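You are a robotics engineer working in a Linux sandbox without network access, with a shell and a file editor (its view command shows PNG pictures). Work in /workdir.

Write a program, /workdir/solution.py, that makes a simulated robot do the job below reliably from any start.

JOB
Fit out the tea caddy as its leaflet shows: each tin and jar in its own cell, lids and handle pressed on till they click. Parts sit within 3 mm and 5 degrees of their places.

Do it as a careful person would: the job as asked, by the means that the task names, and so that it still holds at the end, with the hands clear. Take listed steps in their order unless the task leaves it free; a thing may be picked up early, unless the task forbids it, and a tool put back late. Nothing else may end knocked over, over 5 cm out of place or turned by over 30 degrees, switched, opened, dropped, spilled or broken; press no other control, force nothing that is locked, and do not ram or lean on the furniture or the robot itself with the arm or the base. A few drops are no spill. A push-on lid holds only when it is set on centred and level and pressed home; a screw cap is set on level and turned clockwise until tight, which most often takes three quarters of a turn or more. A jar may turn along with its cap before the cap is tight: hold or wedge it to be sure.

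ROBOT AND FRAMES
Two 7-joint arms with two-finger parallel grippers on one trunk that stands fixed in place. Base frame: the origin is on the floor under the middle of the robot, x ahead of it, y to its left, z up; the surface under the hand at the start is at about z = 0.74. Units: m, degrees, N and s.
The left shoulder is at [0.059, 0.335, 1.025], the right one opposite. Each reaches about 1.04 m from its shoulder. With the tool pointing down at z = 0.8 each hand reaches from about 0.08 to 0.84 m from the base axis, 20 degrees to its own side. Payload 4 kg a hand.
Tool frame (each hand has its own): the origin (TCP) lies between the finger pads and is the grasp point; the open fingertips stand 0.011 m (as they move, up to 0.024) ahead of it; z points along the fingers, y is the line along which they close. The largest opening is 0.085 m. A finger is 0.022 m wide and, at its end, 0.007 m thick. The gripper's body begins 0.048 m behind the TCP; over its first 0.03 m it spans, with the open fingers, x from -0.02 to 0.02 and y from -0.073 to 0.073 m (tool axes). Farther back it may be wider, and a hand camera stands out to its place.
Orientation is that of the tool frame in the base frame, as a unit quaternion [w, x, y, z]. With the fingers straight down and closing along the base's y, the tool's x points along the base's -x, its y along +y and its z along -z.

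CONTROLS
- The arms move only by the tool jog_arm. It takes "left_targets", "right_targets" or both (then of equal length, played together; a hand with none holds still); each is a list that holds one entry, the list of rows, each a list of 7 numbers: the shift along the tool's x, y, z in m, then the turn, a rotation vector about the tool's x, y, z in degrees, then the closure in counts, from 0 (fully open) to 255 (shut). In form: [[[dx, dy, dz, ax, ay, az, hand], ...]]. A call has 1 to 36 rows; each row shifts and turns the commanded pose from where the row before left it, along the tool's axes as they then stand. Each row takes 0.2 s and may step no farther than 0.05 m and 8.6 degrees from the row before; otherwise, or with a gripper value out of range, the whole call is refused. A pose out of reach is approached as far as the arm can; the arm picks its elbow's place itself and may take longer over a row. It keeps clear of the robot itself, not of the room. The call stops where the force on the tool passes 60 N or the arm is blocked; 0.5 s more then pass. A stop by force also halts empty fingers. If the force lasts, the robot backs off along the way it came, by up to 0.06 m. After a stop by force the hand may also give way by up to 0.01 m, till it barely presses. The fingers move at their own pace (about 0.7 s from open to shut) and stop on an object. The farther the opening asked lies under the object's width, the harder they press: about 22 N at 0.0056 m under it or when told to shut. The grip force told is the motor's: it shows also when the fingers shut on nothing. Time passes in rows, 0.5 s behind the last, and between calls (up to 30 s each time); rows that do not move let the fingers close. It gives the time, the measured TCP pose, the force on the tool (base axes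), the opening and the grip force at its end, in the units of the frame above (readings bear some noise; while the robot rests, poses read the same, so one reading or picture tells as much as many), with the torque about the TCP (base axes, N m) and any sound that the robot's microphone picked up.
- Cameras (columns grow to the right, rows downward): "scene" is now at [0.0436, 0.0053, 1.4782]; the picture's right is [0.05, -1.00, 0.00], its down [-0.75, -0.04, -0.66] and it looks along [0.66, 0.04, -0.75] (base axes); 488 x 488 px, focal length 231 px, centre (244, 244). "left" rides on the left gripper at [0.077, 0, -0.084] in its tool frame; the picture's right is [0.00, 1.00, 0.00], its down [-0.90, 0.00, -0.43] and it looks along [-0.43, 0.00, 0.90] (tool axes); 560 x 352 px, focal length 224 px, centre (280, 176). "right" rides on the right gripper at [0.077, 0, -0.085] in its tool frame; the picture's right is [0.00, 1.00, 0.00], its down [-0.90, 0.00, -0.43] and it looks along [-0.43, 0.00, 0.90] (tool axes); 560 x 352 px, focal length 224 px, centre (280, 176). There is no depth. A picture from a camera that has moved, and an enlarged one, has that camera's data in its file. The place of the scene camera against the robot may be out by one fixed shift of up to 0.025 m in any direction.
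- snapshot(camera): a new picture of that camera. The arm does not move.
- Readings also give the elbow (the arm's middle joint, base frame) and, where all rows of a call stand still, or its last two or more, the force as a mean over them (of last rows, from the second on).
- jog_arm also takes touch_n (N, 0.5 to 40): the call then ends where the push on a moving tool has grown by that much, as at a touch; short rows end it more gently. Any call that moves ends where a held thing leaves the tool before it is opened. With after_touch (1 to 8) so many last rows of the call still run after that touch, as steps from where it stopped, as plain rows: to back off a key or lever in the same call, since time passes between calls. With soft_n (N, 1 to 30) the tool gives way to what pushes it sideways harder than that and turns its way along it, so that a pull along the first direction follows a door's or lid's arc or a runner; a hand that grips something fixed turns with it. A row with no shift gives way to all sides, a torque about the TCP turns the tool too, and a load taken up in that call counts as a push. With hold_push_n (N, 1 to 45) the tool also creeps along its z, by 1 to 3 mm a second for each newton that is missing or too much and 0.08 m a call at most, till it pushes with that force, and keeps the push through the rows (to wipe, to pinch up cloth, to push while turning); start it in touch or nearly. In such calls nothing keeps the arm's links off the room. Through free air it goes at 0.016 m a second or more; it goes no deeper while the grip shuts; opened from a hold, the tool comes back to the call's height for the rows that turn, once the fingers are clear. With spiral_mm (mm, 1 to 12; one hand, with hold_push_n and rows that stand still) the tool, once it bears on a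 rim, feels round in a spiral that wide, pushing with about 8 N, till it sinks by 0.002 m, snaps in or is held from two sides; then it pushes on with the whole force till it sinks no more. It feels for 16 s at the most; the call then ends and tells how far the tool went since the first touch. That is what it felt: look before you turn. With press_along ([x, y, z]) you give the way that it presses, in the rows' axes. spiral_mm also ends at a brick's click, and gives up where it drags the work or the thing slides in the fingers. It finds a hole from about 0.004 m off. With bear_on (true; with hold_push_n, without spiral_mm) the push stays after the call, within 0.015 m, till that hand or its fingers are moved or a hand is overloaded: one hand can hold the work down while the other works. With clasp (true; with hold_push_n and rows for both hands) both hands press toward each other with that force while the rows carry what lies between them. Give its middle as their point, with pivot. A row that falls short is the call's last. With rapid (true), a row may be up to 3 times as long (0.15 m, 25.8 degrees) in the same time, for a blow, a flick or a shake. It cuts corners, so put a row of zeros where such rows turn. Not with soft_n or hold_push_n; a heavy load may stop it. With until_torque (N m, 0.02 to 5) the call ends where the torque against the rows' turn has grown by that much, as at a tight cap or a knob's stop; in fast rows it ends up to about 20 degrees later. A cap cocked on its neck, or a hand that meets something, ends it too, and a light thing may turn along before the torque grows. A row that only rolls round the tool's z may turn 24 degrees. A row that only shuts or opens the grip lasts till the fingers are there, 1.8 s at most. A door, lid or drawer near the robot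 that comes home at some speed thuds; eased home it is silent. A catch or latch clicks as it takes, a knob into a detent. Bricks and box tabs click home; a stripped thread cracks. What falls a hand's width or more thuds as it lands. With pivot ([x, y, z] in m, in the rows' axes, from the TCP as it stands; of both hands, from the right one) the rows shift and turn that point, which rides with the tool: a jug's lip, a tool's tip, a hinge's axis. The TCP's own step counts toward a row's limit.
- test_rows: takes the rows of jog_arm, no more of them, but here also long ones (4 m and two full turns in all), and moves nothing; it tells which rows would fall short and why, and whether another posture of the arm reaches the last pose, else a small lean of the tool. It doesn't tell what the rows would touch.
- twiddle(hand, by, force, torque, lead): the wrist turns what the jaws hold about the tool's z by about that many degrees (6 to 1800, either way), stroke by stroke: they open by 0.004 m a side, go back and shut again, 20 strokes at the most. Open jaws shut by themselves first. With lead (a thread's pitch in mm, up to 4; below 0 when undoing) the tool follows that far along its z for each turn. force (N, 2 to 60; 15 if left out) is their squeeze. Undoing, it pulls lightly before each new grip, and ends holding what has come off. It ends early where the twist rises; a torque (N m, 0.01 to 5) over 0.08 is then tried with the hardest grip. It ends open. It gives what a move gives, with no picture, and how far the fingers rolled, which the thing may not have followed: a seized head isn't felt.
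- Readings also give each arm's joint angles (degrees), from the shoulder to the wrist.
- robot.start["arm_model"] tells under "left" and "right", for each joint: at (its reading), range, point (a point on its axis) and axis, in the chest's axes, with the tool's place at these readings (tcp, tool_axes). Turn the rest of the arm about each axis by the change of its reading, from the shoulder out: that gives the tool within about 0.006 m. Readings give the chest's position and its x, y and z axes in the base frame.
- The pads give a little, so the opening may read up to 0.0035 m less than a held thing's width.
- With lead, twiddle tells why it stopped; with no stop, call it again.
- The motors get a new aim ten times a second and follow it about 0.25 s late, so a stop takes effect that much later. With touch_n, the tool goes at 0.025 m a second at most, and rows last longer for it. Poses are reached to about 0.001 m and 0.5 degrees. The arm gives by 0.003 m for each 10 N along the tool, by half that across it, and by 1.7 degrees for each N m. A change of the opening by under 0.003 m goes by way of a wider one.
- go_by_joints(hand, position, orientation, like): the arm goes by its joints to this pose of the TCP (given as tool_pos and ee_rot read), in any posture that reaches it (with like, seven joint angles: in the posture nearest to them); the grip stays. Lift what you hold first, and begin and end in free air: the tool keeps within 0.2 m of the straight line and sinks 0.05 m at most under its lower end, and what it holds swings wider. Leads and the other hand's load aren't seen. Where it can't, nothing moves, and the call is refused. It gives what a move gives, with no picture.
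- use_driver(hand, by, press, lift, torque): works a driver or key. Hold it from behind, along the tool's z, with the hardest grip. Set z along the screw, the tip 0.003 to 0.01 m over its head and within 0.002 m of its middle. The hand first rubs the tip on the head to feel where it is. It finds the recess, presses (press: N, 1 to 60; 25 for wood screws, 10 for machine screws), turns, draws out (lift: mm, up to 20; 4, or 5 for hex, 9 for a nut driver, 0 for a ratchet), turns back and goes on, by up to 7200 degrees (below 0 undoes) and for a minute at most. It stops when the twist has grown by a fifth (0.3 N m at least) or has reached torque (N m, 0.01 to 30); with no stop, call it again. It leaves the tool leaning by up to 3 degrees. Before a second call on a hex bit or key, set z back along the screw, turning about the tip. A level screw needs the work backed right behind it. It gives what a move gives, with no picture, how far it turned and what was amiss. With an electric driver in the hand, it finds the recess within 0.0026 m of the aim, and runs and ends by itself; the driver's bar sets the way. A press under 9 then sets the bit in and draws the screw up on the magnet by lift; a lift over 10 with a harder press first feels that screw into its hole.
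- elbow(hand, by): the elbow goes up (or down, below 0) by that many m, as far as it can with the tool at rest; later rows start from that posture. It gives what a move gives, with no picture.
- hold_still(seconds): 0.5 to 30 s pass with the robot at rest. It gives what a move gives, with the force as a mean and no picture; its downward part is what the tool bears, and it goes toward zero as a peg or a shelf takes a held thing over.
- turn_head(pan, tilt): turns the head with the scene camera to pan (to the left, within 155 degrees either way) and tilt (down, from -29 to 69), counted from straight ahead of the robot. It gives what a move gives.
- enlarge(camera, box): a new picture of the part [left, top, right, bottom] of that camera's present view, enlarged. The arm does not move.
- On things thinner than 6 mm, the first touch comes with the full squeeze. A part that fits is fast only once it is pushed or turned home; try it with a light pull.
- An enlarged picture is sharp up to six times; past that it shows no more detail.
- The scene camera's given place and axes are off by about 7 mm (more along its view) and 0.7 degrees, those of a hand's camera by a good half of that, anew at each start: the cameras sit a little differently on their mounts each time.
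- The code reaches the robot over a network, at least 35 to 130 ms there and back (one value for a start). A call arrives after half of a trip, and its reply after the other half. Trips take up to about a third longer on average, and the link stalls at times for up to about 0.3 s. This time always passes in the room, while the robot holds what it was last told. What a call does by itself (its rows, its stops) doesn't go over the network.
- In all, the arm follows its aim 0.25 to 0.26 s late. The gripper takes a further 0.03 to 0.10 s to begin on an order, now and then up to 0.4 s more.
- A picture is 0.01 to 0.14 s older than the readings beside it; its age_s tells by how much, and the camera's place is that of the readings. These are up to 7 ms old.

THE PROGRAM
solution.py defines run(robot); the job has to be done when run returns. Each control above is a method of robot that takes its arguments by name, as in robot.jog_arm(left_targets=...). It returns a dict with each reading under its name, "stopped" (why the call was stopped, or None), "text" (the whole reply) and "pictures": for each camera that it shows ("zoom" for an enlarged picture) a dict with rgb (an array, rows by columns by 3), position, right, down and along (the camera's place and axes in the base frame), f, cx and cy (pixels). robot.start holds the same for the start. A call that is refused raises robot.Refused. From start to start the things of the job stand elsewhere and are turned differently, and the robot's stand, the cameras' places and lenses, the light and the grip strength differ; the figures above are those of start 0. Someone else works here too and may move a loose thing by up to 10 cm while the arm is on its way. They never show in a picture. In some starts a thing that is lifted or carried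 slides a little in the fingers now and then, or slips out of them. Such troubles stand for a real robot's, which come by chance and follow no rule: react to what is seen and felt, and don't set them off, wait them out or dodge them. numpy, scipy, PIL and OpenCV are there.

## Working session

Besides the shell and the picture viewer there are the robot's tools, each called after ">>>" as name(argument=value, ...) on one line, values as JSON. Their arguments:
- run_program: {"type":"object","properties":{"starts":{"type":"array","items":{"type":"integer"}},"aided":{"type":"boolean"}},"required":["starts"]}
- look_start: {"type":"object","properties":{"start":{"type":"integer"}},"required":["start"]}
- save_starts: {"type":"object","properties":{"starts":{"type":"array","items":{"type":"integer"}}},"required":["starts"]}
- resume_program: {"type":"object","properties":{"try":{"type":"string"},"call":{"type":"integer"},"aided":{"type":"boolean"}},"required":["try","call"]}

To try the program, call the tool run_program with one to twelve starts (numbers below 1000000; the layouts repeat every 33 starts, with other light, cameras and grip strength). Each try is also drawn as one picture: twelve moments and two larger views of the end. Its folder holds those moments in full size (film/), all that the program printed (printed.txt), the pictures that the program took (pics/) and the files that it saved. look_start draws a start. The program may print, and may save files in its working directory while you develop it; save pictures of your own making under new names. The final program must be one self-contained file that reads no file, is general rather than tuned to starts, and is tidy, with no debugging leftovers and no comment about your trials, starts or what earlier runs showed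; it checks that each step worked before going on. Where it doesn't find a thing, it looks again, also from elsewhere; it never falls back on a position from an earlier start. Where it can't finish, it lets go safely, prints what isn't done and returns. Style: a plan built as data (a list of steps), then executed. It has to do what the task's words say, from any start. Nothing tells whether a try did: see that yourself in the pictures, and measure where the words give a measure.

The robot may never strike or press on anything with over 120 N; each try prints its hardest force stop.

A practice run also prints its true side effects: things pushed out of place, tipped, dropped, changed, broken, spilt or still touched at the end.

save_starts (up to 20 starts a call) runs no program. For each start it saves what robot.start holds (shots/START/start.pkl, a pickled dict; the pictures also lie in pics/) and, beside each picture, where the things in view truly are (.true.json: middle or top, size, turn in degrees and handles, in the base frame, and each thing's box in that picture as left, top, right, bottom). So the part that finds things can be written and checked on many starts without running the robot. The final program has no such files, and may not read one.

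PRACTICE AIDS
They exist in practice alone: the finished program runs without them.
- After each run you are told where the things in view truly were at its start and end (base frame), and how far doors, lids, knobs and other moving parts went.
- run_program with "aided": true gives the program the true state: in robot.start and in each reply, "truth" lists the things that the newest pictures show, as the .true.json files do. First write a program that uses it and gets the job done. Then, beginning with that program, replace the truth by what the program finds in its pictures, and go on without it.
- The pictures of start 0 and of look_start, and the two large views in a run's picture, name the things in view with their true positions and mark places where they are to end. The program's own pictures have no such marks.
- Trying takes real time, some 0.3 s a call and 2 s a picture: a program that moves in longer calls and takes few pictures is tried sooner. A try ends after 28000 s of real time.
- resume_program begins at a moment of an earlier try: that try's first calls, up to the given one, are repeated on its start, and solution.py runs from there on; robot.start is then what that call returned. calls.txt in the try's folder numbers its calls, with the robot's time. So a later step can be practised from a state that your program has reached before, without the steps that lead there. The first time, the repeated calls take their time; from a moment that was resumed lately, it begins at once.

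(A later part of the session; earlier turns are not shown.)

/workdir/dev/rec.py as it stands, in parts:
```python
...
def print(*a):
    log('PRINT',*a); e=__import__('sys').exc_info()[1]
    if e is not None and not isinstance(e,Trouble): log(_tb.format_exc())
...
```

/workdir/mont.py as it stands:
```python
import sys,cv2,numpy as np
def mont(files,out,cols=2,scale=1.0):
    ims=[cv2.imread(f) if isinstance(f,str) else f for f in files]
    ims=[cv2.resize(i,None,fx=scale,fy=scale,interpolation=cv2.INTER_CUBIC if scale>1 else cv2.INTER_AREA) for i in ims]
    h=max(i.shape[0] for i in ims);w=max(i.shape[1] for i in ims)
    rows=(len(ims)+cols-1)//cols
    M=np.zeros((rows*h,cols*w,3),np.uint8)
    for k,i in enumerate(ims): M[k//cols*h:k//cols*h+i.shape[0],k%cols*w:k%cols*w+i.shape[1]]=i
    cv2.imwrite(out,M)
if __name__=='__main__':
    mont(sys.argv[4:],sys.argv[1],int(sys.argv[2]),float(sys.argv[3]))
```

```bash
cd /workdir && cat src/50_world.py
```

```text
# ---------------------------------------------------------------- the world

# A way across is tried at these heights over its lower end, and drawn in toward the shoulder by these lengths.
RISES, PULLS = (0, 0.03, 0.06, 0.1, 0.15, 0.2), (0, 0.08, 0.16)
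# A hand's view is (twist, pitch, distance); those of the caddy also tell how far to aim beside its middle.
CADDY_VIEWS = [(-110, -10, 0.31, 0.05), (-40, 15, 0.36, -0.1), (35, 0, 0.24, 0.08), (115, -10, 0.33, -0.06)]
SEARCH_SPOTS = [(0.5, 0.3), (0.8, 0.33), (0.72, 0.05), (0.52, 0.05)]
SEARCH_VIEWS = [[(-60, 10, 0.33), (-20, 35, 0.33), (20, 30, 0.33), (60, 10, 0.33)],
                [(70, 0, 0.28), (40, 25, 0.28), (-40, 25, 0.28), (-70, 0, 0.28)]]
CLOSE_VIEWS = [(-75, -10, 0.27), (0, 15, 0.27), (75, -10, 0.27), (-40, 20, 0.33), (40, 20, 0.33), (0, 40, 0.36)]
HEAD_TURNS = [(10, 44), (-4, 54), (3, 49)]


def best_fitting(name, kind, frames, pictures, count):
    """Of the first frames, the one where that kind fits the pictures best, or None where none fits."""
    guesses = [Thing(name, kind, frame) for frame in itertools.islice(frames, count)]
    for guess in guesses:
        nudge(guess, pictures, slides(0.009, 0.003, (-2, 0, 2)), 0.003)
        fit([guess], pictures, STANDING)
    supports = [support(guess, pictures) for guess in guesses]
    return guesses[np.argmax(supports)] if max(supports, default=0) > 0.45 else None


def ratings_of(thing, pictures, others):
    """For each name that a thing of its kind may have, how well its shape and colour in the pictures suit it."""
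    shape, seen = support(thing, pictures, others), side_colours(thing, pictures, others)
    if thing.flat:
        return {thing.name: shape - 3 * max(0, colour_miss(seen, FLAT_COLOURS[thing.kind]) - 0.07)}
    return {name: shape + 0.06 - 1.3 * colour_miss(seen, colour)
            for name, (kind, colour) in COLOURS.items() if kind.bands == thing.kind.bands}


def resembles(thing, pictures, others):
    """Whether close pictures show the thing's shape and colour at its place."""
    colour, allowed = (FLAT_COLOURS[thing.kind], 0.08) if thing.flat else (COLOURS[thing.name][1], 0.14)
    return (exposure(thing, pictures, others) > 0.4 and support(thing, pictures, others) > 0.6
            and colour_miss(side_colours(thing, pictures, others), colour) < allowed)


def colours_at(points, pictures, others=Solids()):
    return np.vstack([picture.colours(picture.project(points))[picture.shows(points, others)] for picture in pictures])


def tray_colours(frame, pictures, others=Solids()):
    return colours_at(apply(frame, grid((-0.1, -0.12, TRAY_FLOOR), (0.1, 0.12, TRAY_FLOOR), 0.01)), pictures, others)


def paleness(colours):
    return (colours[:, 2] + 1) / (colours[:, 0] + 1)


def least_white(scene):
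    """The paleness above which something is white rather than wood, in the present light."""
    return 1.3 * np.median(paleness(colours_at(grid((0.25, -0.4, TABLE), (0.5, 0.5, TABLE), 0.02), scene)))


class World:
    """Where everything is, as far as the robot has seen it."""

    def __init__(self, rig):
        self.rig, self.first_scene, self.head_turns = rig, None, itertools.cycle(HEAD_TURNS)
        self.caddy, self.rack, self.leaflet, self.trays, self.fence = None, None, None, [], Solids()
        self.loose, self.seated, self.lost = [], [], []
        self.finds = []     # a place where something keeps being found and lost again is trusted less each time

    def solids(self, *but):
        things = [self.caddy, self.rack, self.leaflet, *self.trays, *self.loose, *self.seated]
        things += [arm.held for arm in self.rig.arms]
        return join([self.fence] + [thing.solids for thing in things if thing and thing not in but])

    def ground(self):
        table = Solids.box((0.15, -1, TABLE - 0.1), (1.3, 1, TABLE)).only([0])
        trays = [TRAY_BOTTOM.moved(tray.frame) for tray in self.trays]
        return join([table, CADDY_BOTTOM.moved(self.caddy.frame), *trays])

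    def immovables(self):
        return self.solids(*self.loose) + self.ground()

    def table_corners(self, margin=0.0):
        """The table's near right and far left corners, drawn in by the margin. The leaflet marks its far middle."""
        back, middle = self.leaflet.frame[:2, 3]
        return np.array([back - 0.72, middle - 0.6]) + margin, np.array([back + 0.08, middle + 0.6]) - margin

    def floor(self, point):
        ground = self.ground()
        under = ground.distances([(*point[:2], TABLE + 0.001)])[:, 0] < 0
        return ground.bounds()[1][under, 2].max(initial=TABLE)

    def in_rack(self, thing):
        places = (self.rack.frame @ place for _, kind, place in RACK_PLACES if kind is thing.kind)
        return thing in self.loose and any(np.allclose(place, thing.frame, atol=1e-4) for place in places)

    def shift(self, thing, frame):
        """Moves a thing together with those that go with it."""
        group = [thing]
        if thing is self.caddy:
            group += self.seated
        elif (thing is self.rack or self.in_rack(thing)) and lean(frame) < 0.5:
            tray = nearest_first(self.trays, self.rack.middle)[0]
            group = [self.rack, tray, *filter(self.in_rack, self.loose)]
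        change = frame @ inv(thing.frame)
        for part in group:
            part.frame = change @ part.frame

    def lose(self, thing):
        self.loose.remove(thing)
        self.lost.append(thing)

    def regain(self, thing, frame):
        thing.frame = frame
        self.lost.remove(thing)
        self.loose.append(thing)
        self.finds.append(thing.middle)

    # ---- going about

    def travel(self, arm, goal):
        """Takes the hand and its load up, across over everything, and down to the goal."""
        arm.leave()
        room, hand, ends = self.solids(arm.held) + arm.other.solids, arm.hand(), (arm.aim, goal)
        gap = min(hand.moved(end).gap(room, 0.025) for end in ends)
        wide = gap - 0.2 * abs(gap) - 0.0003
        hang = -min(hand.moved(pose(rotation=end[:3, :3])).wire[:, 2].min() for end in ends)
        lowest = TABLE if norm((goal - arm.aim)[:2, 3]) < 0.06 else TABLE + TIN.height + 0.02 + hang
        lower, higher = sorted(end[2, 3] for end in ends)
        for margin, rise, pull in itertools.product((wide, min(wide, 0.0005)), RISES, PULLS):
            level = max(lowest, lower + rise, higher - 0.15 * (rise == 0))
            up, over = (arm.drawn_in(shifted(end, UP * max(0, level - end[2, 3])), pull)
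                        if pull or level > end[2, 3] else end for end in ends)
            way = arm.way_to(up, 0.03) + arm.way_to(over, 0.03, up) + list(spread(over, goal, 0.03))
            if all(hand.moved(frame).gap(room, margin) >= margin for frame in way):
                for stop in (up, over, goal):
                    arm.cross(stop)
                return
        raise NoWay(f"no free way for the {arm.side} hand")

    def travel_to_any(self, arm, goals, margin):
        """Takes the hand to the first of the goals that is free and has a way to it. Tells whether there is one."""
        room = self.solids(arm.held) + arm.other.solids
        for goal in goals:
            if arm.reaches(goal) and arm.hand().moved(goal).gap(room, margin) >= margin:
                with suppress(NoWay):
                    self.travel(arm, goal)
                    return True
        return False

    def park(self, *arms):
        for arm in arms or self.rig.arms:
            if norm(arm.aim[:3, 3] - arm.rest[:3, 3]) > 0.02:
                self.travel(arm, arm.rest)
                arm.straighten_up()

    def overview(self):
        """The table in six enlarged pictures by the head's camera."""
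        self.park()
        patches = ([*grid((x - 0.17, y - 0.2, TABLE), (x + 0.17, y + 0.2, TABLE), 0.1), (x + 0.17, y, top)]
                   for x, top in ((0.44, 0.85), (0.78, 1.02)) for y in (-0.36, 0.04, 0.44))
        return [self.rig.look(None, patch, 0.02) for patch in patches]

    def view(self, arm, target, twist, pitch, distance, points, margin):
        """A picture of the target by that hand, as a list that is empty where the view is not to be had."""
        there = self.travel_to_any(arm, [arm.viewpoint(target, twist, pitch, distance)], 0.03)
        return [self.rig.look(arm, points, margin)] if there else []

    def view_caddy(self, arm, choice):
        """A picture of the caddy across one of its corners, the easiest for that hand first; or else by the head."""
        self.park(arm.other)
        target = self.caddy.middle + UP * 0.04
        points = [*self.caddy.solids.wire, target + UP * 0.1]
        straight, now = bearing(target - arm.shoulder), heading_and_swing(arm.aim)[0]
        twists = wrap(bearing(self.caddy.frame[:, 0]) + np.arange(45, 360, 90) - straight)
        twists = sorted(twists[np.abs(twists) < 125], key=lambda twist: abs(twist - wrap(now - straight)))
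        if pictures := self.view(arm, target, twists[choice], -5, 0.32, points, 0.02):
            return pictures
        self.park(arm)
        return [self.aligned(self.rig.look(None, points, 0.02))]

    def view_across(self, arm):
        """A picture that shows the thing in that hand from its side, by the head or by the other hand."""
        thing, other = arm.held, arm.other
        screens = self.solids(thing) + arm.solids

        def worth(eye):
            facing = abs(unit(eye - thing.middle) @ arm.pose[:3, 1])
            return facing * np.mean(~screens.hide(eye, thing.solids.wire))

        if worth(self.rig.head.mount[:3, 3]) > 0.27:
            other = None
        elif norm(other.eye(other.aim) - thing.middle) > 0.42 or worth(other.eye(other.aim)) < 0.27:
            frames = [other.viewpoint(thing.middle, twist, pitch, 0.33)
                      for twist in range(-120, 121, 30) for pitch in (-30, -15)]
            frames.sort(key=lambda frame: 0.1 * other.strain(frame) - worth(other.eye(frame)))
            if not self.travel_to_any(other, frames, 0.05):
                return []
        if norm(thing.middle - self.caddy.middle) > 0.2:
            return [self.rig.look(other, thing.solids.wire, 0.02)]
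        return [self.aligned(self.rig.look(other, (thing.solids + self.caddy.solids).wire, 0.02))]

    def aligned(self, picture):
        """The picture, with its camera's place made to agree with where the caddy is known to be."""
        known = self.caddy.frame
        if self.measure(self.caddy, [picture]):
            picture.given = known @ inv(self.caddy.frame) @ picture.given
            self.shift(self.caddy, known)
        return picture

    # ---- the first survey

    def survey(self):
        """Corrects the cameras on the caddy, and finds everything."""
        if self.caddy:
            self.rig.turn_head(*next(self.head_turns))
        self.loose, scene = [], self.overview()
        self.find_caddy(scene)
        self.find_fixtures(scene)
        seen = {arm: self.calibrate_hand(arm) for arm in (self.rig.right, self.rig.left)}
        if calibrate(self.rig.head, self.caddy, scene, KNOWN) < 0.7:
            raise Trouble("the head's camera does not show the caddy where the hand's does")
        self.find_fixtures(scene)
        self.find_front(scene + seen[self.rig.left] + seen[self.rig.right])
        for pictures in (scene, *seen.values()):
            self.balance_white(pictures, least_white(scene))
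        self.lost = [Thing(name, kind, None) for name, (kind, _) in COLOURS.items()
                     for _ in range(4 if kind is LID else 1)]
        self.first_scene = scene
        self.search(scene)

    def find_caddy(self, scene):
        """Looks for the caddy with the head's camera, then with each hand's, and corrects the head's camera on it."""
        middle = np.array([0.52, 0.07, TABLE])
        for arm in (None, *self.rig.arms):
            pictures = self.view(arm, middle, 0, 10, 0.42, [middle], 1) if arm else scene
            self.park()
            frames = matches(CADDY, pictures, (0.3, -0.3), (0.8, 0.45), TABLE, range(0, 180, 4), 0.008)
            for frame in itertools.islice(frames, 3):
                self.caddy, self.rig.head.correction = Thing("caddy", CADDY, frame), pose()
                if calibrate(self.rig.head, self.caddy, scene, STANDING) > 0.7:
                    return
        raise Trouble("the caddy is not in sight")

    def calibrate_hand(self, arm):
        pictures, middle = [], self.caddy.middle
        for twist, pitch, distance, aside in CADDY_VIEWS:
            target = middle + turn(z=bearing(middle - arm.shoulder) + twist) @ (0, aside, 0)
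            pictures += self.view(arm, target, twist, pitch, distance, self.caddy.solids.wire, 0.04)
        self.park(arm)
        if len(pictures) < 3 or calibrate(arm.camera, self.caddy, pictures, STANDING) < 0.6:
            raise Trouble(f"the {arm.side} hand's pictures do not agree on the caddy")
        return pictures

    def find_fixtures(self, scene):
        """The leaflet, the trays, and the rack in which the handle and the dividers stand."""
        frames = matches(LEAFLET, scene, (0.75, -0.3), (1.05, 0.5), TABLE, (-2, 0, 2), 0.005)
        self.leaflet = best_fitting("leaflet", LEAFLET, frames, scene, 6)
        if not self.leaflet:
            raise Trouble("the leaflet is not in sight")
        self.find_trays(scene)
        self.find_rack(scene)
        self.fence_in()

    def find_trays(self, scene):
        """One white tray on each side of the leaflet."""
        frames = itertools.islice(matches(TRAY, scene, (0.35, -0.5), (0.85, 0.7), TABLE, range(-6, 7, 3), 0.008), 80)
        white, middle = least_white(scene), self.leaflet.middle[1]
        frames = [frame for frame in frames if np.median(paleness(tray_colours(frame, scene))) > white]
        trays = [best_fitting("tray", TRAY, (frame for frame in frames if side * (frame[1, 3] - middle) > 0), scene, 10)
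                 for side in (-1, 1)]
        if not all(trays):
            raise Trouble("a tray is not in sight")
        self.trays = trays

    def find_rack(self, scene):
        """The rack is known by the handle that stands in it."""
        frames = []
        for tray in self.trays:
            low, high = tray.middle - 0.16, tray.middle + 0.16
            frames += itertools.islice(matches(HANDLE, scene, low, high, TABLE + TRAY_FLOOR, (87, 90, 93), 0.004), 1)
        handle = best_fitting("handle", HANDLE, frames, scene, 2)
        if not handle:
            raise Trouble("the handle is not in sight")
        self.rack = Thing("rack", RACK, handle.frame)
        self.loose = [Thing(name, kind, handle.frame @ place) for name, kind, place in RACK_PLACES]

    def fence_in(self):
        """Marks off the wall behind the leaflet, the screen that hangs on it, and the wall on the left."""
        back, middle = self.leaflet.frame[:2, 3]
        left = max(tray.middle[1] for tray in self.trays) + TRAY_HALF[1] + 0.1
        self.fence = (Solids.box((back + 0.065, -1, TABLE), (back + 0.2, 1, 1.6))
                      + Solids.box((back + 0.01, -1, TABLE + 0.298), (back + 0.2, middle - 0.28, 1.6))
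                      + Solids.box((0, left, TABLE), (back + 0.2, left + 0.1, 1.6))).only([0, 1, 2])

    def find_front(self, pictures):
        """Turns the caddy's frame so that the side with the brass plate is its front."""
        plate = grid((-0.04, -0.0653, 0.014), (0.04, -0.0653, 0.03), 0.004)
        beside = plate * (0.5, 1, 1) + np.sign(plate + 1e-4) * (0.065, 0, 0)
        frames, shines = [self.caddy.frame @ upright((0, 0, 0), yaw) for yaw in (0, 180)], []
        for frame in frames:
            shine, weight = 0.03 * 0.33, 0.03
            for picture in pictures:
                facing = unit(picture.eye - apply(frame, plate.mean(0))) @ -frame[:3, 1]
                patches = [points[picture.shows(points, own=self.caddy.solids)]
                           for points in (apply(frame, plate), apply(frame, beside))]
                if facing > 0.12 and min(map(len, patches)) > len(plate) / 2:
                    on, off = (np.median(picture.colours(picture.project(points))[:, 1]) + 5 for points in patches)
                    shine, weight = shine + facing ** 2 * np.log(on / off), weight + facing ** 2
            shines.append(shine / weight)
        if abs(shines[0] - shines[1]) < 0.12:
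            raise Trouble("the caddy's front could not be told from its back")
        self.caddy.frame = frames[np.argmax(shines)]

    def balance_white(self, pictures, least):
        seen = np.vstack([tray_colours(tray.frame, pictures, self.solids()) for tray in self.trays])
        seen = seen[paleness(seen) > least]
        pictures[0].camera.white = np.median(seen, 0) if len(seen) > 30 else self.rig.head.white

    # ---- finding

    def search(self, scene=None):
        """Finds what is lost: with the head's camera, then with the hands' from other sides."""
        if not scene:
            scene = self.overview()
            self.review(scene)
        for _ in range(2):
            self.detect(scene, 0.64)
        for arm in self.rig.arms:
            if self.lost and not arm.held:
                arm.grip(FULL_OPENING)
        news = [picture.since(before) for picture, before in zip(scene, self.first_scene)]
        self.detect_fallen(news, 0.15, also_below=True)
        self.detect_fallen(news, 0.5)
        self.detect_fallen(scene, 0.15)
        for views, arm in itertools.product(SEARCH_VIEWS, (self.rig.right, self.rig.left)):
            if self.lost:
                self.park()
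                spots = [np.array([x, y * arm.sign, TABLE + 0.03]) for x, y in SEARCH_SPOTS]
                pictures = [picture for spot, view in zip(spots, views)
                            for picture in self.view(arm, spot, *view, [spot], 1)]
                self.detect(pictures, 0.56)
                self.detect_fallen(pictures, 0.35)

    def review(self, scene):
        """Follows the caddy and the rack to where they are now, and checks on all loose things."""
        if not self.measure(self.caddy, scene) and not self.follow(self.caddy, CADDY, scene):
            raise Trouble("the caddy is not in sight")
        self.check(self.loose, scene)
        if any(thing.kind is HANDLE for thing in self.lost):
            self.follow(self.rack, HANDLE, scene)

    def follow(self, thing, kind, scene):
        """Moves the thing to where, some way off, the pictures show that kind. Tells whether they do."""
        place, yaws = thing.frame[:3, 3], bearing(thing.frame[:, 0]) + np.arange(-60, 61, 3)
        frames = matches(kind, scene, place - 0.13, place + 0.13, place[2], yaws, 0.005)
        found = best_fitting("", kind, frames, scene, 4)
        if found:
            self.shift(thing, found.frame)
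        return bool(found)

    def detect(self, pictures, sure):
        """Looks in the pictures for the things that are lost, the tall ones first as they hide others."""
        for kinds in ((HANDLE,), DIVIDERS, (TIN, LIDDED_TIN, JAR), (LID,)):
            guesses = [guess for kind in kinds if any(thing.kind is kind for thing in self.lost)
                       for guess in self.guesses(kind, pictures)]
            ratings = {guess: self.rate(guess, pictures) for guess in guesses}
            while True:
                pairs = [(ratings[guess][thing.name], guess, thing) for guess in guesses for thing in self.lost
                         if thing.kind is guess.kind and self.suits(thing.name, ratings[guess])]
                rating, best, thing = max(pairs, key=lambda pair: pair[0], default=(0, None, None))
                if rating < sure:
                    break
                self.regain(thing, best.frame)
                near = [guess for guess in guesses if norm(guess.middle - best.middle) < 0.16]
                ratings.update({guess: self.rate(guess, pictures) for guess in near})

    def suits(self, name, ratings):
        """Whether that name is rated clearly over those of the other lost things, and not under any."""
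        lost = [thing.name for thing in self.lost]
        return name in ratings and all(ratings[name] > rating + (0.04 if other in lost else -0.03)
                                       for other, rating in ratings.items() if other != name)

    def guesses(self, kind, pictures):
        """Free places in sight where a thing of that kind may stand, and places just beside the likeliest."""
        if not kind.bands:
            return [Thing(name, kind, self.rack.frame @ place) for name, its, place in RACK_PLACES if its is kind]
        others, guesses = self.solids(), []
        for frame in itertools.islice(matches(kind, pictures, *self.table_corners(), TABLE + 0.002, [0], 0.004), 200):
            guess = Thing("", kind, upright((*frame[:2, 3], self.floor(frame[:3, 3]))))
            if len(guesses) < 36 and self.vacant(guess, others, 0.01) and sights_of(guess, pictures, others):
                nudge(guess, pictures, slides(0.01, 0.002), 0.002, others)
                guesses.append(guess)
        return guesses + [replace(guess, frame=shifted(guess.frame, shift))
                          for guess in guesses[:3] for shift in circle(6) * 0.006]

    def vacant(self, guess, others, overlap):
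        """Whether nothing that is known takes the guess's place."""
        return (all(norm(thing.middle - guess.middle) > 0.02 for thing in self.loose + self.seated)
                and (guess.flat or guess.solids.gap(others, 0.001) > -overlap))

    def rate(self, guess, pictures):
        """Fits a thing on its level to the pictures. Tells for each name how well shape and colour suit it."""
        others = self.solids()
        if not self.vacant(guess, others, 0.006):
            return {}
        fitted = replace(guess) if guess.flat else guess
        fit([fitted], pictures, STANDING, FINE[:3], others)
        distrust = 0.04 * sum(norm(place - guess.middle) < 0.01 for place in self.finds)
        return {name: rating - distrust for name, rating in ratings_of(fitted, pictures, others).items()}

    def detect_fallen(self, pictures, reach, also_below=False):
        """Looks for each lost thing, lying or standing on anything, around where it was last or straight below."""
        for thing in [thing for thing in self.lost if thing.frame is not None]:
            guesses = self.fallen_guesses(thing, pictures, reach)
            apart = [guess for k, guess in enumerate(guesses)
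                     if all(norm(guess.middle - other.middle) > 0.05 for other in guesses[:k])]
            below = [self.sunk(thing)] if also_below else []
            if found := next(filter(None, map(self.examine, apart[:1] + below + apart[1:3])), None):
                for pushed in [other for other in self.loose if other.solids.gap(found.solids, 0.001) < -0.004]:
                    self.lose(pushed)
                self.regain(thing, found.frame)

    def fallen_guesses(self, thing, pictures, reach):
        """Where and how the thing may lie, within reach of where it was; the likeliest first."""
        kind, others, guesses, ratings = thing.kind, self.solids(), [], {}
        low, high = (np.clip(thing.middle[:2] + side * reach, *self.table_corners()) for side in (-1, 1))
        step = np.degrees(0.007 / norm(np.ptp(kind.solids.wire, axis=0) / 2))
        for rotation in FALLEN[kind] + (LEANING[kind] if thing.flat else [turn()]):
            yaws = [0] if abs(rotation[2, 2]) > 0.9 and not thing.flat else np.arange(0, 360, step)
            frames = matches(kind, pictures, low, high, TABLE + 0.01, yaws, 0.005, kind.resting(rotation))
            guesses += [self.bedded(replace(thing, frame=frame), pictures[0].eye)
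                        for frame in itertools.islice(frames, int(100 * reach) + 3)]
        for guess in guesses:
            nudge(guess, pictures, slides(0.012, 0.003, (-step, -step / 2, 0, step / 2, step)), 0.003, others)
            fit([guess], pictures, STANDING, FINE[:3], others)
            shown = min(1, exposure(guess, pictures, others) / 0.45)
            ratings[guess] = ratings_of(guess, pictures, others)[thing.name] * shown
        return sorted((guess for guess in guesses if ratings[guess] > 0.35), key=ratings.get, reverse=True)

    def sunk(self, thing):
        """The thing, let straight down till it meets something."""
        room, sunk = self.solids() + self.ground(), replace(thing)
        while sunk.solids.gap(room, 0.001) > 0:
            sunk.frame = shifted(sunk.frame, -0.002 * UP)
        return sunk

    def bedded(self, thing, eye):
        """The thing, moved along the line of sight to the lowest place where it lies free."""
        room, toward = self.immovables(), (eye - thing.middle) / (eye - thing.middle)[2]
        for rise in np.arange(-0.01, 0.1, 0.0025):
            raised = replace(thing, frame=shifted(thing.frame, toward * rise))
            if raised.solids.gap(room, 0.001) > -0.0015:
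                return raised
        return thing

    def examine(self, guess):
        """Looks closely, from several sides, where a thing may have fallen. Gives it as it lies there, or None."""
        arm = min(self.rig.arms, key=lambda arm: norm(guess.middle - arm.shoulder))
        self.park(arm.other)
        views = (self.view(arm, guess.middle, *view, guess.solids.wire, 0.05) for view in CLOSE_VIEWS)
        pictures = list(itertools.islice(itertools.chain.from_iterable(views), 3))
        return self.lying(guess, pictures) if len(pictures) > 1 else None

    def lying(self, guess, pictures):
        """The thing as it best fits the pictures near the guess, at rest on something, or None."""
        others, room, worth = self.solids(), self.immovables(), {}
        starts = [guess] + [start for picture in pictures for start in self.fallen_guesses(guess, [picture], 0.05)[:2]]
        for start in starts + [start.turned_over() for start in starts]:
            level, tilted = replace(start), replace(start)
            nudge(level, pictures, slides(0.021, 0.003, range(-8, 9, 2)), 0.003, others)
            fit([level], pictures, STANDING, others=others)
            fit_freely(tilted, pictures, others)
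            for found, bonus in ((level, 4), (tilted, 0)):
                rests = found.solids.gap(room, 0.005) > -0.004 and found.solids.gap(room + others, 0.005) < 0.004
                if rests and resembles(found, pictures, others):
                    worth[found] = evidence(found, pictures, others) + bonus
        return max(worth, key=worth.get) if max(worth.values(), default=0) > 60 else None

    # ---- measuring

    def measure(self, thing, pictures, doubt=STANDING, moves=None, axes=np.eye(3)):
        """Corrects the thing's place by the pictures. Tells whether it is near there; None where that is left open."""
        others, stayed, moved = self.solids(thing), replace(thing), replace(thing)
        if sum(len(points) for _, points, _ in sights_of(thing, pictures, others)) < 40:
            return None
        if thing.kind is HANDLE:
            rock(moved, pictures, 0.01 if thing in self.loose else HANDLE_BAR, others)
        nudge(moved, pictures, moves or slides(0.012, 0.002, range(-4, 5, 2) if thing.flat else [0]), 0.002, others)
        fit([moved], pictures, doubt, others=others, axes=axes)
        fit([stayed], pictures, np.multiply(doubt, 0.2), others=others, axes=axes)
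        supports = [support(guess, pictures, others) for guess in (stayed, moved)]
        if max(supports) < 0.45:
            return False if max(supports) < 0.33 else None
        self.shift(thing, (moved if supports[1] > supports[0] + 0.04 else stayed).frame)
        return True

    def measure_hold(self, arm, pictures):
        """Corrects how the held thing sits between the pads, along which it may have slid."""
        found = self.measure_in_plane(arm.held, pictures, arm.pose[:3, :3])
        arm.hold = replace(arm.hold, frame=inv(arm.pose) @ arm.held.frame)
        return found

    def measure_in_plane(self, thing, pictures, axes):
        """Measures a thing that is free only in the x-z plane of the axes."""
        shifts = grid((-0.024, 0, -0.028), (0.024, 0, 0.028), 0.002) @ axes.T
        turns = [turn(*axes[:, 1] * angle) for angle in range(-24, 25, 2)]
        doubt = (0.005, 0.002, 0.005, 5 if thing.kind is HANDLE else 1, 5, 1)
        return self.measure(thing, pictures, doubt, (shifts, turns), axes)

    def measure_across(self, thing, pictures):
        """Measures a divider only across its length, as its ends are easily mistaken for those of its slot."""
        axes = thing.frame[:3, :3]
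        moves = grid((0, -0.012, 0), (0, 0.012, 0), 0.002) @ axes.T, [turn(z=yaw) for yaw in (-2, 0, 2)]
        return self.measure(thing, pictures, KNOWN[:1] + STANDING[1:], moves, axes)

    def check_caddy(self, pictures):
        if self.measure(self.caddy, pictures) is False:
            raise Trouble("the caddy is not where it was")

    def check(self, things, pictures):
        """Measures loose things. Gives those that now count as lost, and lids that are seen to lie the other way up."""
        changed = []
        for thing in nearest_first(things, pictures[0].eye):
            slotted = thing.kind in DIVIDERS and self.in_rack(thing)
            if (self.measure_across if slotted else self.measure)(thing, pictures) is False:
                self.lose(thing)
                changed.append(thing)
            elif thing.kind is LID:
                over, others = thing.turned_over(), self.solids(thing)
                if evidence(over, pictures, others) > evidence(thing, pictures, others) + 14:
                    thing.frame = over.frame
                    changed.append(thing)
        return changed
```

```bash
cd /workdir && P=runs/032_start149/pics; ls $P/*.png | tail -62 | xargs -n1 basename | tr '\n' ' '; echo; cat t30.py | cut -c1-220; sed -n '/^_rec=Fitter/,$p' dev/rec.py | cut -c1-200
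```

```text
385_zoom.png 386_zoom.png 396_zoom.png 402_right.png 405_zoom.png 416_zoom.png 417_zoom.png 420_zoom.png 421_zoom.png 431_zoom.png 436_right.png 438_zoom.png 451_zoom.png 452_zoom.png 453_zoom.png 454_zoom.png 455_zoom.png 456_zoom.png 462_zoom.png 465_zoom.png 469_zoom.png 473_right.png 475_zoom.png 485_zoom.png 486_zoom.png 490_zoom.png 501_zoom.png 502_zoom.png 503_zoom.png 504_zoom.png 505_zoom.png 506_zoom.png 507_zoom.png 508_zoom.png 509_zoom.png 510_zoom.png 511_zoom.png 512_zoom.png 513_zoom.png 514_zoom.png 515_zoom.png 516_zoom.png 517_zoom.png 518_zoom.png 519_zoom.png 520_zoom.png 521_zoom.png 522_zoom.png 523_zoom.png 524_zoom.png 525_zoom.png 527_zoom.png 528_zoom.png 529_zoom.png 530_zoom.png 531_zoom.png 532_zoom.png 533_zoom.png 534_zoom.png 535_zoom.png 536_zoom.png 537_zoom.png 
# kinematic mock: whole job with perfect sight; things are displaced at random.  t30.py seed count [share]
from t10 import *
import builtins
RP=Replay('runs/013_start7')
def setp(arm,f):
    R=arm.rig.readings; s=arm.side; R[s+'_tool_pos']=f[:3,3].tolist(); R[s+'_ee_rot']=np.roll(Rotation.from_matrix(f[:3,:3]).as_quat(),1).tolist()
    j=arm.joints(f); R[s+'_joint angles']=(j*np.where(np.arange(7)%2,1,-arm.sign)).tolist(); R[s+'_elbow']=arm.shoulder+turn(z=j[0])@turn(y=j[1])@UP*UPPER_ARM; arm.aim=f
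    if arm.held: arm.held.frame=f@arm.hold.frame
def follow(self,way,**o):
    f=way[-1]
    if not self.reaches(f,7): print('   beyond reach',self.side,f[:3,3],self.joints(f).round())
    setp(self,f); return False
Arm.follow=follow; Arm.cross=lambda s,g:s.move(g)
def grip(self,o): self.rig.readings[self.side+'_grip_width']=o or self._w
Arm.grip=grip
def lower(self,h,force): setp(self,shifted(self.aim,UP*(h+.012-self.aim[2,3]))); return True
Arm.lower=lower
_co=Handler.close_on
def co(self,arm,thing,hold,tool):
    arm._w=hold.width; d=hold.depth; _co(arm,thing,replace(hold,depth=max(d,.003)),tool)
Handler.close_on=co
class Pic: eye=np.zeros(3); given=pose()
Rig.look=lambda *a:Pic()
World.measure=lambda *a,**k:True
World.check=lambda *a:[]
World.search=lambda s:s.park()
Fitter.enter=staticmethod(lambda arm,tool:True)
def press(self,arm,tool): setp(arm,tool); return True
Fitter.press=press
def displace(w,t,rng,fall):
    home=t.middle; f0=t.frame
    for _ in range(300):
        if fall: xy=home[:2]+rng.normal(0,.08,2); f=upright((*xy,w.floor(xy)),rng.uniform(0,360))@t.kind.resting(FALLEN[t.kind][0])
        else: xy=home[:2]+turn(z=rng.uniform(0,360))[:2,0]*rng.uniform(.04,.1); f=upright((*xy,w.floor(xy)))
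        t.frame=f; ly=w.leaflet.frame[1,3]
        if t.solids.gap(w.solids(t),.01)>.004 and xy[1]>ly-.56: return
    t.frame=f0
def mock(s,rng,share,fall):
    f=Fitter(RP); w=true_world(s); w.rig=f.rig; f.world=w; f.handler=Handler(w); w.first_scene=[1]; out=[]
    for a in f.rig.arms: setp(a,a.rest)
    for t in w.loose:
        if not t.flat and rng.random()<share: displace(w,t,rng,False)
    for k,step in enumerate(PLAN):
        c=[t for t in w.loose if t.name==step.part]
        if not c: break
        if rng.random()<fall:
            for o in c[1:]: o.name='x'+o.name
            displace(w,c[0],rng,True)
        for att in range(3):
            try:
                if att: f.recover()
                f.carry_out(step); break
            except Trouble as e:
                t=next((a.held for a in f.rig.arms if a.held),c[0]); out.append(f'[{k} {str(e)[:34]} {t.middle[:2].round(2)} lean {lean(t.frame):.0f} gap {t.solids.gap(w.solids(t),.05)*1000:.0f}]')
        else: return out[:-2]+['FAILED']
        for o in w.loose: o.name=o.name.lstrip('x')
    return out
_tw=true_world
def true_world(s):
    w=_tw(s); lids=[t for t in w.loose if t.kind is LID]; r=np.random.default_rng(s)
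    while len(lids)<4:
        t=Thing('lid',LID,upright((r.uniform(.38,.88),w.leaflet.frame[1,3]-r.uniform(.1,.5),.74))); t.frame[2,3]=w.floor(t.middle)
        if t.solids.gap(w.solids(),.02)>=.02: w.loose.append(t); lids.append(t)
    return w
if __name__=='__main__':
    seed,N,share,fall=int(sys.argv[1]),int(sys.argv[2]),float(sys.argv[3]),float(sys.argv[4])
    for i in range(seed,seed+N):
        t0=time.time(); o=mock(i%33,np.random.default_rng(i),share,fall); print(i,round(time.time()-t0),*o,flush=True)
_rec=Fitter.recover
def recover(self):
    save_state(self); log(f'== RECOVER call {REC.n}'); return _rec(self)
Fitter.recover=recover
_ti=Trouble.__init__
def ti(self,*a): log('!! TROUBLE',*a); _ti(self,*a)
Trouble.__init__=ti
_centre=Fitter.inspect
def inspect(self,arm):
    _centre(self,arm); log('   OFF',' '.join(f"{t.name[:5]} {norm((t.frame-self.goal(s))[:3,3])*1000:.1f}" for s,t in self.done.items() if t and not t.flat))
Fitter.inspect=inspect
_press=Fitter.press
def press(self,arm,tool):
    r=_press(self,arm,tool); log('   PRESS',arm.held.name,r,((arm.pose-tool)[:3,3]*1000),self.rig.sounds); return r
Fitter.press=press
RESUME=None
_since=Picture.since
Picture.since=lambda s,b:_since(s,b) if b else s
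_fi=Fitter.__init__
def fi(self,robot):
    if not RESUME: return _fi(self,robot)
    start,now,st=pickle.loads(__import__('base64').b64decode(RESUME)); mine=robot.start
    for v in start['pictures'].values(): v['rgb']=np.zeros(v['shape'],np.uint8)
    robot.start=start; _fi(self,robot); self.rig.readings.update(now); self.rig.readings.update(mine)
    for k,v in st['world'].items(): setattr(self.world,k,thaw(v))
    self.world.first_scene=[None]*6
    for c,(a,b) in zip((self.rig.left.camera,self.rig.right.camera,self.rig.head),st['cams']): c.correction,c.white=a,b
    for a,x in zip(self.rig.arms,st['arms']): a.aim,a.closure,a.held,a.hold,a.way_out=x[0],x[1],thaw(x[2]),x[3] and Hold(**x[3]),x[4]
    self.done={PLAN[k]:None if v is None else self.world.seated[v] for k,v in st['done'].items()}
Fitter.__init__=fi
_run=run
def run(robot):
    global REC
    REC=Recorder(robot); t0=_time.time()
    try: _run(REC)
    except Exception as e: log(_tb.format_exc()); _b.print('EXC',str(e)[:80])
    log('== END',REC.n,REC.t,'cpu',round(_time.process_time()),'real',round(_time.time()-t0),'MB',__import__('resource').getrusage(0).ru_maxrss//1000)
```

```bash
cd /workdir && P=runs/032_start149/pics; python - <<'E'
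import glob,json,cv2,numpy as np
from mont import mont
fs=sorted(glob.glob('runs/032_start149/pics/*.png'))
fs=[f for f in fs if 425<int(f.split('/')[-1][:3])<476]
print([f.split('/')[-1] for f in fs])
ims=[]
for f in fs[-12:]:
    i=cv2.imread(f); s=420/max(i.shape[:2]); i=cv2.resize(i,None,fx=s,fy=s); cv2.putText(i,f.split('/')[-1],(3,14),0,.5,(0,0,255),1); ims.append(i)
mont(ims,'v/a.png',4)
E
```

```text
['431_zoom.png', '436_right.png', '438_zoom.png', '451_zoom.png', '452_zoom.png', '453_zoom.png', '454_zoom.png', '455_zoom.png', '456_zoom.png', '462_zoom.png', '465_zoom.png', '469_zoom.png', '473_right.png', '475_zoom.png']
```

View /workdir/v/a.png

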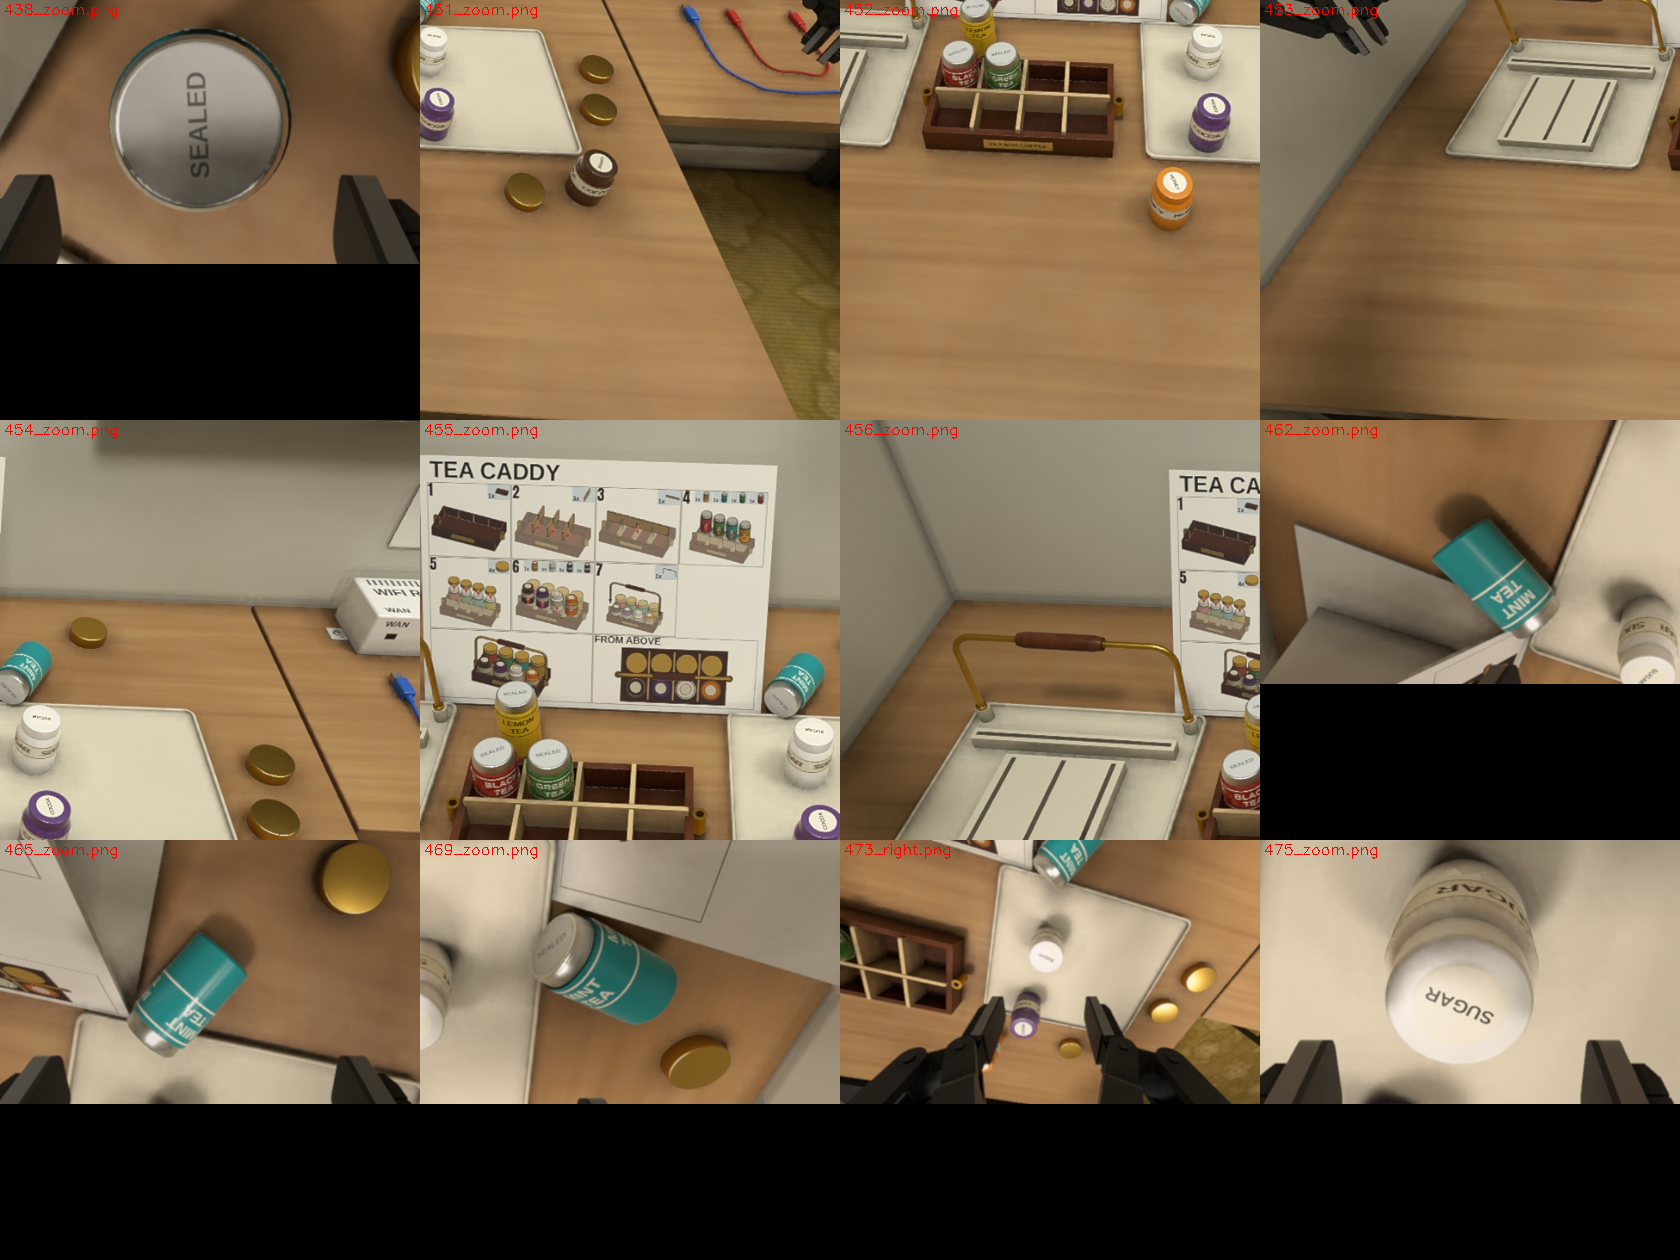

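```bash
cd /workdir && cat t10.py | cut -c1-220 | head -70; cat lib.py | cut -c1-200 | head -60; cat src/10_geometry.py | sed -n 40,169p
```

```text
from lib import *
import time
rig,_=pictures('runs/013_start7')
def kind_of(k): return JAR if 'jar' in k else LID if 'lid' in k else TIN
def true_world(s):
    T=truth(s); w=World(rig); v=T['long divider']['centre']; c=T['tea caddy']
    w.caddy=Thing('caddy',CADDY,upright([*c['centre'][:2],.74],c['yaw']))
    h=Thing('handle',HANDLE,upright([v[0]+.041,v[1],.745],90)); w.trays=[Thing('t',TRAY,upright([v[0]-.061,v[1]+d,.74])) for d in (0,-.63)]
    leaf=Thing('l',LEAFLET,upright([v[0]+.214,v[1]-.316,.74])); far,left=v[0]+.274,v[1]+.246
    fence = Solids.box((far, -1, TABLE), (far + 0.1, 1, 1.6)) + Solids.box((0, left, TABLE), (far, left + 0.1, 1.6))
    w.leaflet=leaf; w.fence_in(); w.rack=Thing('rack',RACK,h.frame); w.loose=[Thing(n,k,h.frame@p) for n,k,p in RACK_PLACES]
    for k,x in T.items():
        if 'jar' in k or 'tin' in k: w.loose.append(Thing('lid' if 'lid' in k else k[:-4],kind_of(k),upright([*x['centre'][:2],x['foot_top_z'][0]])))
    return w
X=[-.0885,-.0295,.0295,.0885]
PL=[('short divider',upright((x,0,.01),90)) for x in (-.059,0,.059)]+[('long divider',upright((0,0,.01)))]+[(n,upright((x,.0295,.01))) for n,x in zip(('black tea','green tea','mint tea','lemon tea'),X)]+[('lid',upright((
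def desc(g):
    t=inv(g.hold.frame); return f"{g.arm.side[0].upper()}{np.degrees(np.arctan2(t[0,2],-t[2,2])):.0f}"+(f"r{np.degrees(np.arcsin(t[1,2])):.0f}" if abs(t[1,2])>.05 else '')+(f"x{g.hold.pinch[0]*1000:.0f}" if g.hold.pinch[
def plan(w,n,goal):
    h=Handler(w); pl=h.planner
    try: t,g=h.choose(n,goal)
    except Trouble as e: return None,f'[{n} FAIL]'
    out=desc(g)
    if not pl.placing(g.arm,t,goal,g.hold):
        r=pl.relaying(g.arm,t,goal,g.hold)
        if r: out=f"[{n[:3]} {out} relay {(r.tool@r.hold.frame)[:2,3].round(2)}]"
        else: r=pl.passing(g.arm,t,goal,g.hold); out=f"[{n[:3]} {out} pass {desc(r.taker)}]"
    return t,out
if __name__=='__main__':
  for s in map(int,sys.argv[1:]):
    w=true_world(s); out=[]; t0=time.time()
    for n,p in PL[:int(os.environ.get('N',99))]:
        goal=w.caddy.frame@p; c=[t for t in w.loose if t.name==n]
        if not c: w.seated.append(Thing(n,LID,goal)); continue
        t,o=plan(w,n,goal); out.append(o); t=t or c[0]
        w.loose.remove(t); t.frame=goal; w.seated.append(t)
    print(s,' '.join(out),round(time.time()-t0),flush=True)
"""offline access to the source parts and to recorded runs"""
import glob,pickle,os,json,sys
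_src=''.join(open(f).read() for f in sorted(glob.glob('/workdir/src/*.py')))
open('/tmp/_lib_src.py','w').write(_src)
exec(compile(_src,'/tmp/_lib_src.py','exec'))
from mont import mont
np.set_printoptions(precision=4,suppress=True,linewidth=170)
def rundir(r): return r if os.path.isdir(str(r)) else glob.glob(f'/workdir/runs/{int(r):03d}_*')[0]
def calls(r):
    d=rundir(r); f=open(d+'/calls.pkl','rb'); out=[]
    while True:
        try: out.append(pickle.load(f))
        except EOFError: return out
@lru_cache(None)
def picfiles(d):
    ns=[n for n,name,kw,r in calls(d)[1:] if isinstance(r,dict) and r['pictures']]
    fs=sorted((f for f in glob.glob(d+'/pics/*.png') if not os.path.basename(f).startswith('000_')),key=lambda f:int(os.path.basename(f).split('_')[0]))
    if len(fs)!=len(ns): print('picture count mismatch',len(fs),len(ns))
    return dict(zip(ns,fs))
def with_rgb(d,n,r):
    r=dict(r); r['pictures']={k:dict(v,rgb=cv2.imread(picfiles(d)[n] if n else f'{d}/pics/000_{k}.png')[:,:,::-1].copy()) for k,v in r['pictures'].items()}; return r
class Done(BaseException): pass
class Replay:
    class Refused(Exception): pass
    def __init__(s,r,stop=None):
        s.d=rundir(r); s.c=calls(r); s.n=0; s.stop=stop; s.start=with_rgb(s.d,0,s.c[0][3])
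    def __getattr__(s,name):
        def f(**kw):
            s.n+=1
            if s.n>=len(s.c) or (s.stop and s.n>s.stop): raise Done('end')
            n,nm,k,r=s.c[s.n]
            if nm!=name and {nm,name}!={'snapshot','enlarge'}: raise Done(f'diverged at {n}: {nm} vs {name}')
            if isinstance(r,str): raise s.Refused(r)
            return with_rgb(s.d,n,r)
        return f
class Lazy:
    def __init__(s): s.src={}; s.cache={}
    def __getitem__(s,n):
        if n not in s.cache:
            if len(s.cache)>24: s.cache.pop(next(iter(s.cache)))
            d,rep,cam,arms,tool=s.src[n]; p=s.cache[n]=Picture(*with_rgb(d,n,rep)['pictures'].values(),cam,arms); p.tool=tool; p.n=n
        return s.cache[n]
    def __iter__(s): return iter(s.src)
    def __contains__(s,n): return n in s.src
    def items(s,lo=0,hi=1e9): return ((n,s[n]) for n in s.src if lo<=n<=hi)
def pictures(r):
    """rig and {call: Picture}"""
    rp=Replay(r); rig=Rig(rp); P=Lazy()
    for n,name,kw,rep in rp.c[1:]:
        if isinstance(rep,str): continue
        rig.readings.update(rep)
        if name in('snapshot','enlarge'):
            cam={'left':rig.left.camera,'right':rig.right.camera,'scene':rig.head}[kw['camera']]
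            P.src[n]=(rp.d,rep,cam,join(a.solids for a in rig.arms),{a.side:a.pose for a in rig.arms})
    return rig,P
def draw(p,things=(),scale=1,others=Solids(),gamma=1,arms=False,label=None,dots=True):
    im=np.uint8((p.rgb[:,:,::-1]/255)**gamma*255); im=cv2.resize(im,None,fx=scale,fy=scale,interpolation=cv2.INTER_CUBIC)
    def dot(u,c):
        u=np.rint((u+.5)*scale-.5).astype(int)
        if 0<=u[0]<im.shape[1] and 0<=u[1]<im.shape[0]: im[u[1]:u[1]+1+(scale>1.5),u[0]:u[0]+1+(scale>1.5)]=c
def wrap(angle):
    return (angle + 180.0) % 360.0 - 180.0


def bearing(vector):
    return np.degrees(np.arctan2(vector[1], vector[0]))


def swing(start, end):
    """The rotation vector of the shortest turn from one direction to another."""
    axis = np.cross(start, end)
    return unit(axis) * np.degrees(np.arctan2(norm(axis), np.dot(start, end)))


def lean(frame):
    """How far the frame's z axis is from the vertical."""
    return norm(swing(UP, frame[:3, 2]))


def tool_axes(heading, pitch=0.0, roll=0.0):
    """Fingers down with the camera's side toward `heading`; a pitch swings the tips to that side."""
    return turn(z=heading) @ FINGERS_DOWN @ turn(x=roll) @ turn(y=pitch)


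def heading_and_swing(frame):
    tilt = swing(-UP, frame[:3, 2])
    return bearing(turn(*tilt).T @ frame[:3, 0]), tilt


def axes_along(direction):
    return turn(*swing(UP, unit(direction))) if unit(direction)[2] > -0.999 else FINGERS_DOWN


def spread(start, end, spacing, least=2):
    return np.linspace(start, end, max(least, int(norm(np.subtract(end, start)) / spacing) + 2))


def circle(count):
    angles = np.arange(count) * 2 * np.pi / count
    return np.stack([np.cos(angles), np.sin(angles), np.zeros(count)], 1)


def box_edges(low, high):
    corners = [np.where(pick, high, low) for pick in itertools.product((0, 1), repeat=3)]
    return [(a, b) for a, b in itertools.combinations(corners, 2) if np.count_nonzero(a != b) == 1]


def rectangle(half_x, half_y, z):
    corners = [np.array([x * half_x, y * half_y, z]) for x, y in ((1, 1), (-1, 1), (-1, -1), (1, -1))]
    return list(zip(corners, corners[1:] + corners[:1]))


class Solids:
    """A set of boxes and cylinders, for hidden lines and for clearances. Sets are joined by +."""

    def __init__(self, frames=(), halves=(), rounds=(), wire=()):
        self.frames = np.reshape(frames, (-1, 4, 4))
        self.halves = np.reshape(halves, (-1, 3))
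        self.rounds = np.array(rounds, bool)
        self.wire = np.reshape(wire, (-1, 3))

    @staticmethod
    def box(corner, opposite):
        low, high = np.minimum(corner, opposite), np.maximum(corner, opposite)
        wire = np.vstack([spread(a, b, 0.008) for a, b in box_edges(low, high)])
        return Solids(pose((low + high) / 2), (high - low) / 2, [False], wire)

    @staticmethod
    def rod(start, end, radius):
        start, end = np.array(start, float), np.array(end, float)
        frame, half = pose((start + end) / 2, axes_along(end - start)), norm(end - start) / 2
        ring = circle(max(6, int(radius * 700))) * radius
        wire = np.vstack([ring + UP * z for z in spread(-half, half, max(0.008, radius))])
        return Solids(frame, (radius, radius, half), [True], apply(frame, wire))

    def __add__(self, other):
        return join([self, other])

    def moved(self, frame):
        return Solids(frame @ self.frames, self.halves, self.rounds, apply(frame, self.wire))

    def only(self, keep):
        return Solids(self.frames[keep], self.halves[keep], self.rounds[keep])

    def bounds(self):
        extent = np.einsum("nij,nj->ni", np.abs(self.frames[:, :3, :3]), self.halves)
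        return self.frames[:, :3, 3] - extent, self.frames[:, :3, 3] + extent

    def local(self, points):
        return (np.asarray(points)[None] - self.frames[:, None, :3, 3]) @ self.frames[:, :3, :3]

    def distances(self, points):
        """The signed distance of each point from each solid."""
        local = self.local(points)
        out = np.abs(local) - self.halves[:, None]
        out[self.rounds, :, 0] = norm(local[self.rounds, :, :2], axis=2) - self.halves[self.rounds, :1]
        out[self.rounds, :, 1] = -1.0
        return norm(np.maximum(out, 0), axis=2) + np.minimum(out.max(2), 0)

    def gap(self, other, enough):
        """The least distance between the two sets, as far as it is under `enough`."""
        (low, high), (other_low, other_high) = self.bounds(), other.bounds()
        near = np.all((low[:, None] < other_high + enough) & (high[:, None] > other_low - enough), 2)
        least = enough
        for solids, wire in ((self.only(near.any(1)), other.wire), (other.only(near.any(0)), self.wire)):
            if len(solids.frames):
                low, high = solids.bounds()
                close = wire[np.all((wire > low.min(0) - enough) & (wire < high.max(0) + enough), 1)]
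                least = min(least, solids.distances(close).min(initial=enough))
        return least

    def hide(self, eye, points, grow=0.0):
        """Which of the points are out of the eye's sight."""
        origin = self.local([eye])
        ray = self.local(points) - origin
        ray[np.abs(ray) < 1e-9] = 1e-9
        halves = np.maximum(self.halves + grow, 1e-5)[:, None]
        middle, span = -origin / ray, halves / np.abs(ray)
        enter, leave = middle - span, middle + span
        square = (ray[..., :2] ** 2).sum(2)
        middle = -(ray * origin)[..., :2].sum(2) / square
        inside = middle ** 2 - ((origin[..., :2] ** 2).sum(2) - halves[..., 0] ** 2) / square
        span = np.sign(inside) * np.sqrt(np.abs(inside))
        enter[self.rounds, :, 0], leave[self.rounds, :, 0] = (middle - span)[self.rounds], (middle + span)[self.rounds]
        enter, leave = enter.max(2), leave.min(2)
        return ((enter < leave) & (enter < 1) & (leave > 0)).any(0)


def join(sets):
    return Solids(*map(np.concatenate, zip(*(vars(solids).values() for solids in sets))))
```

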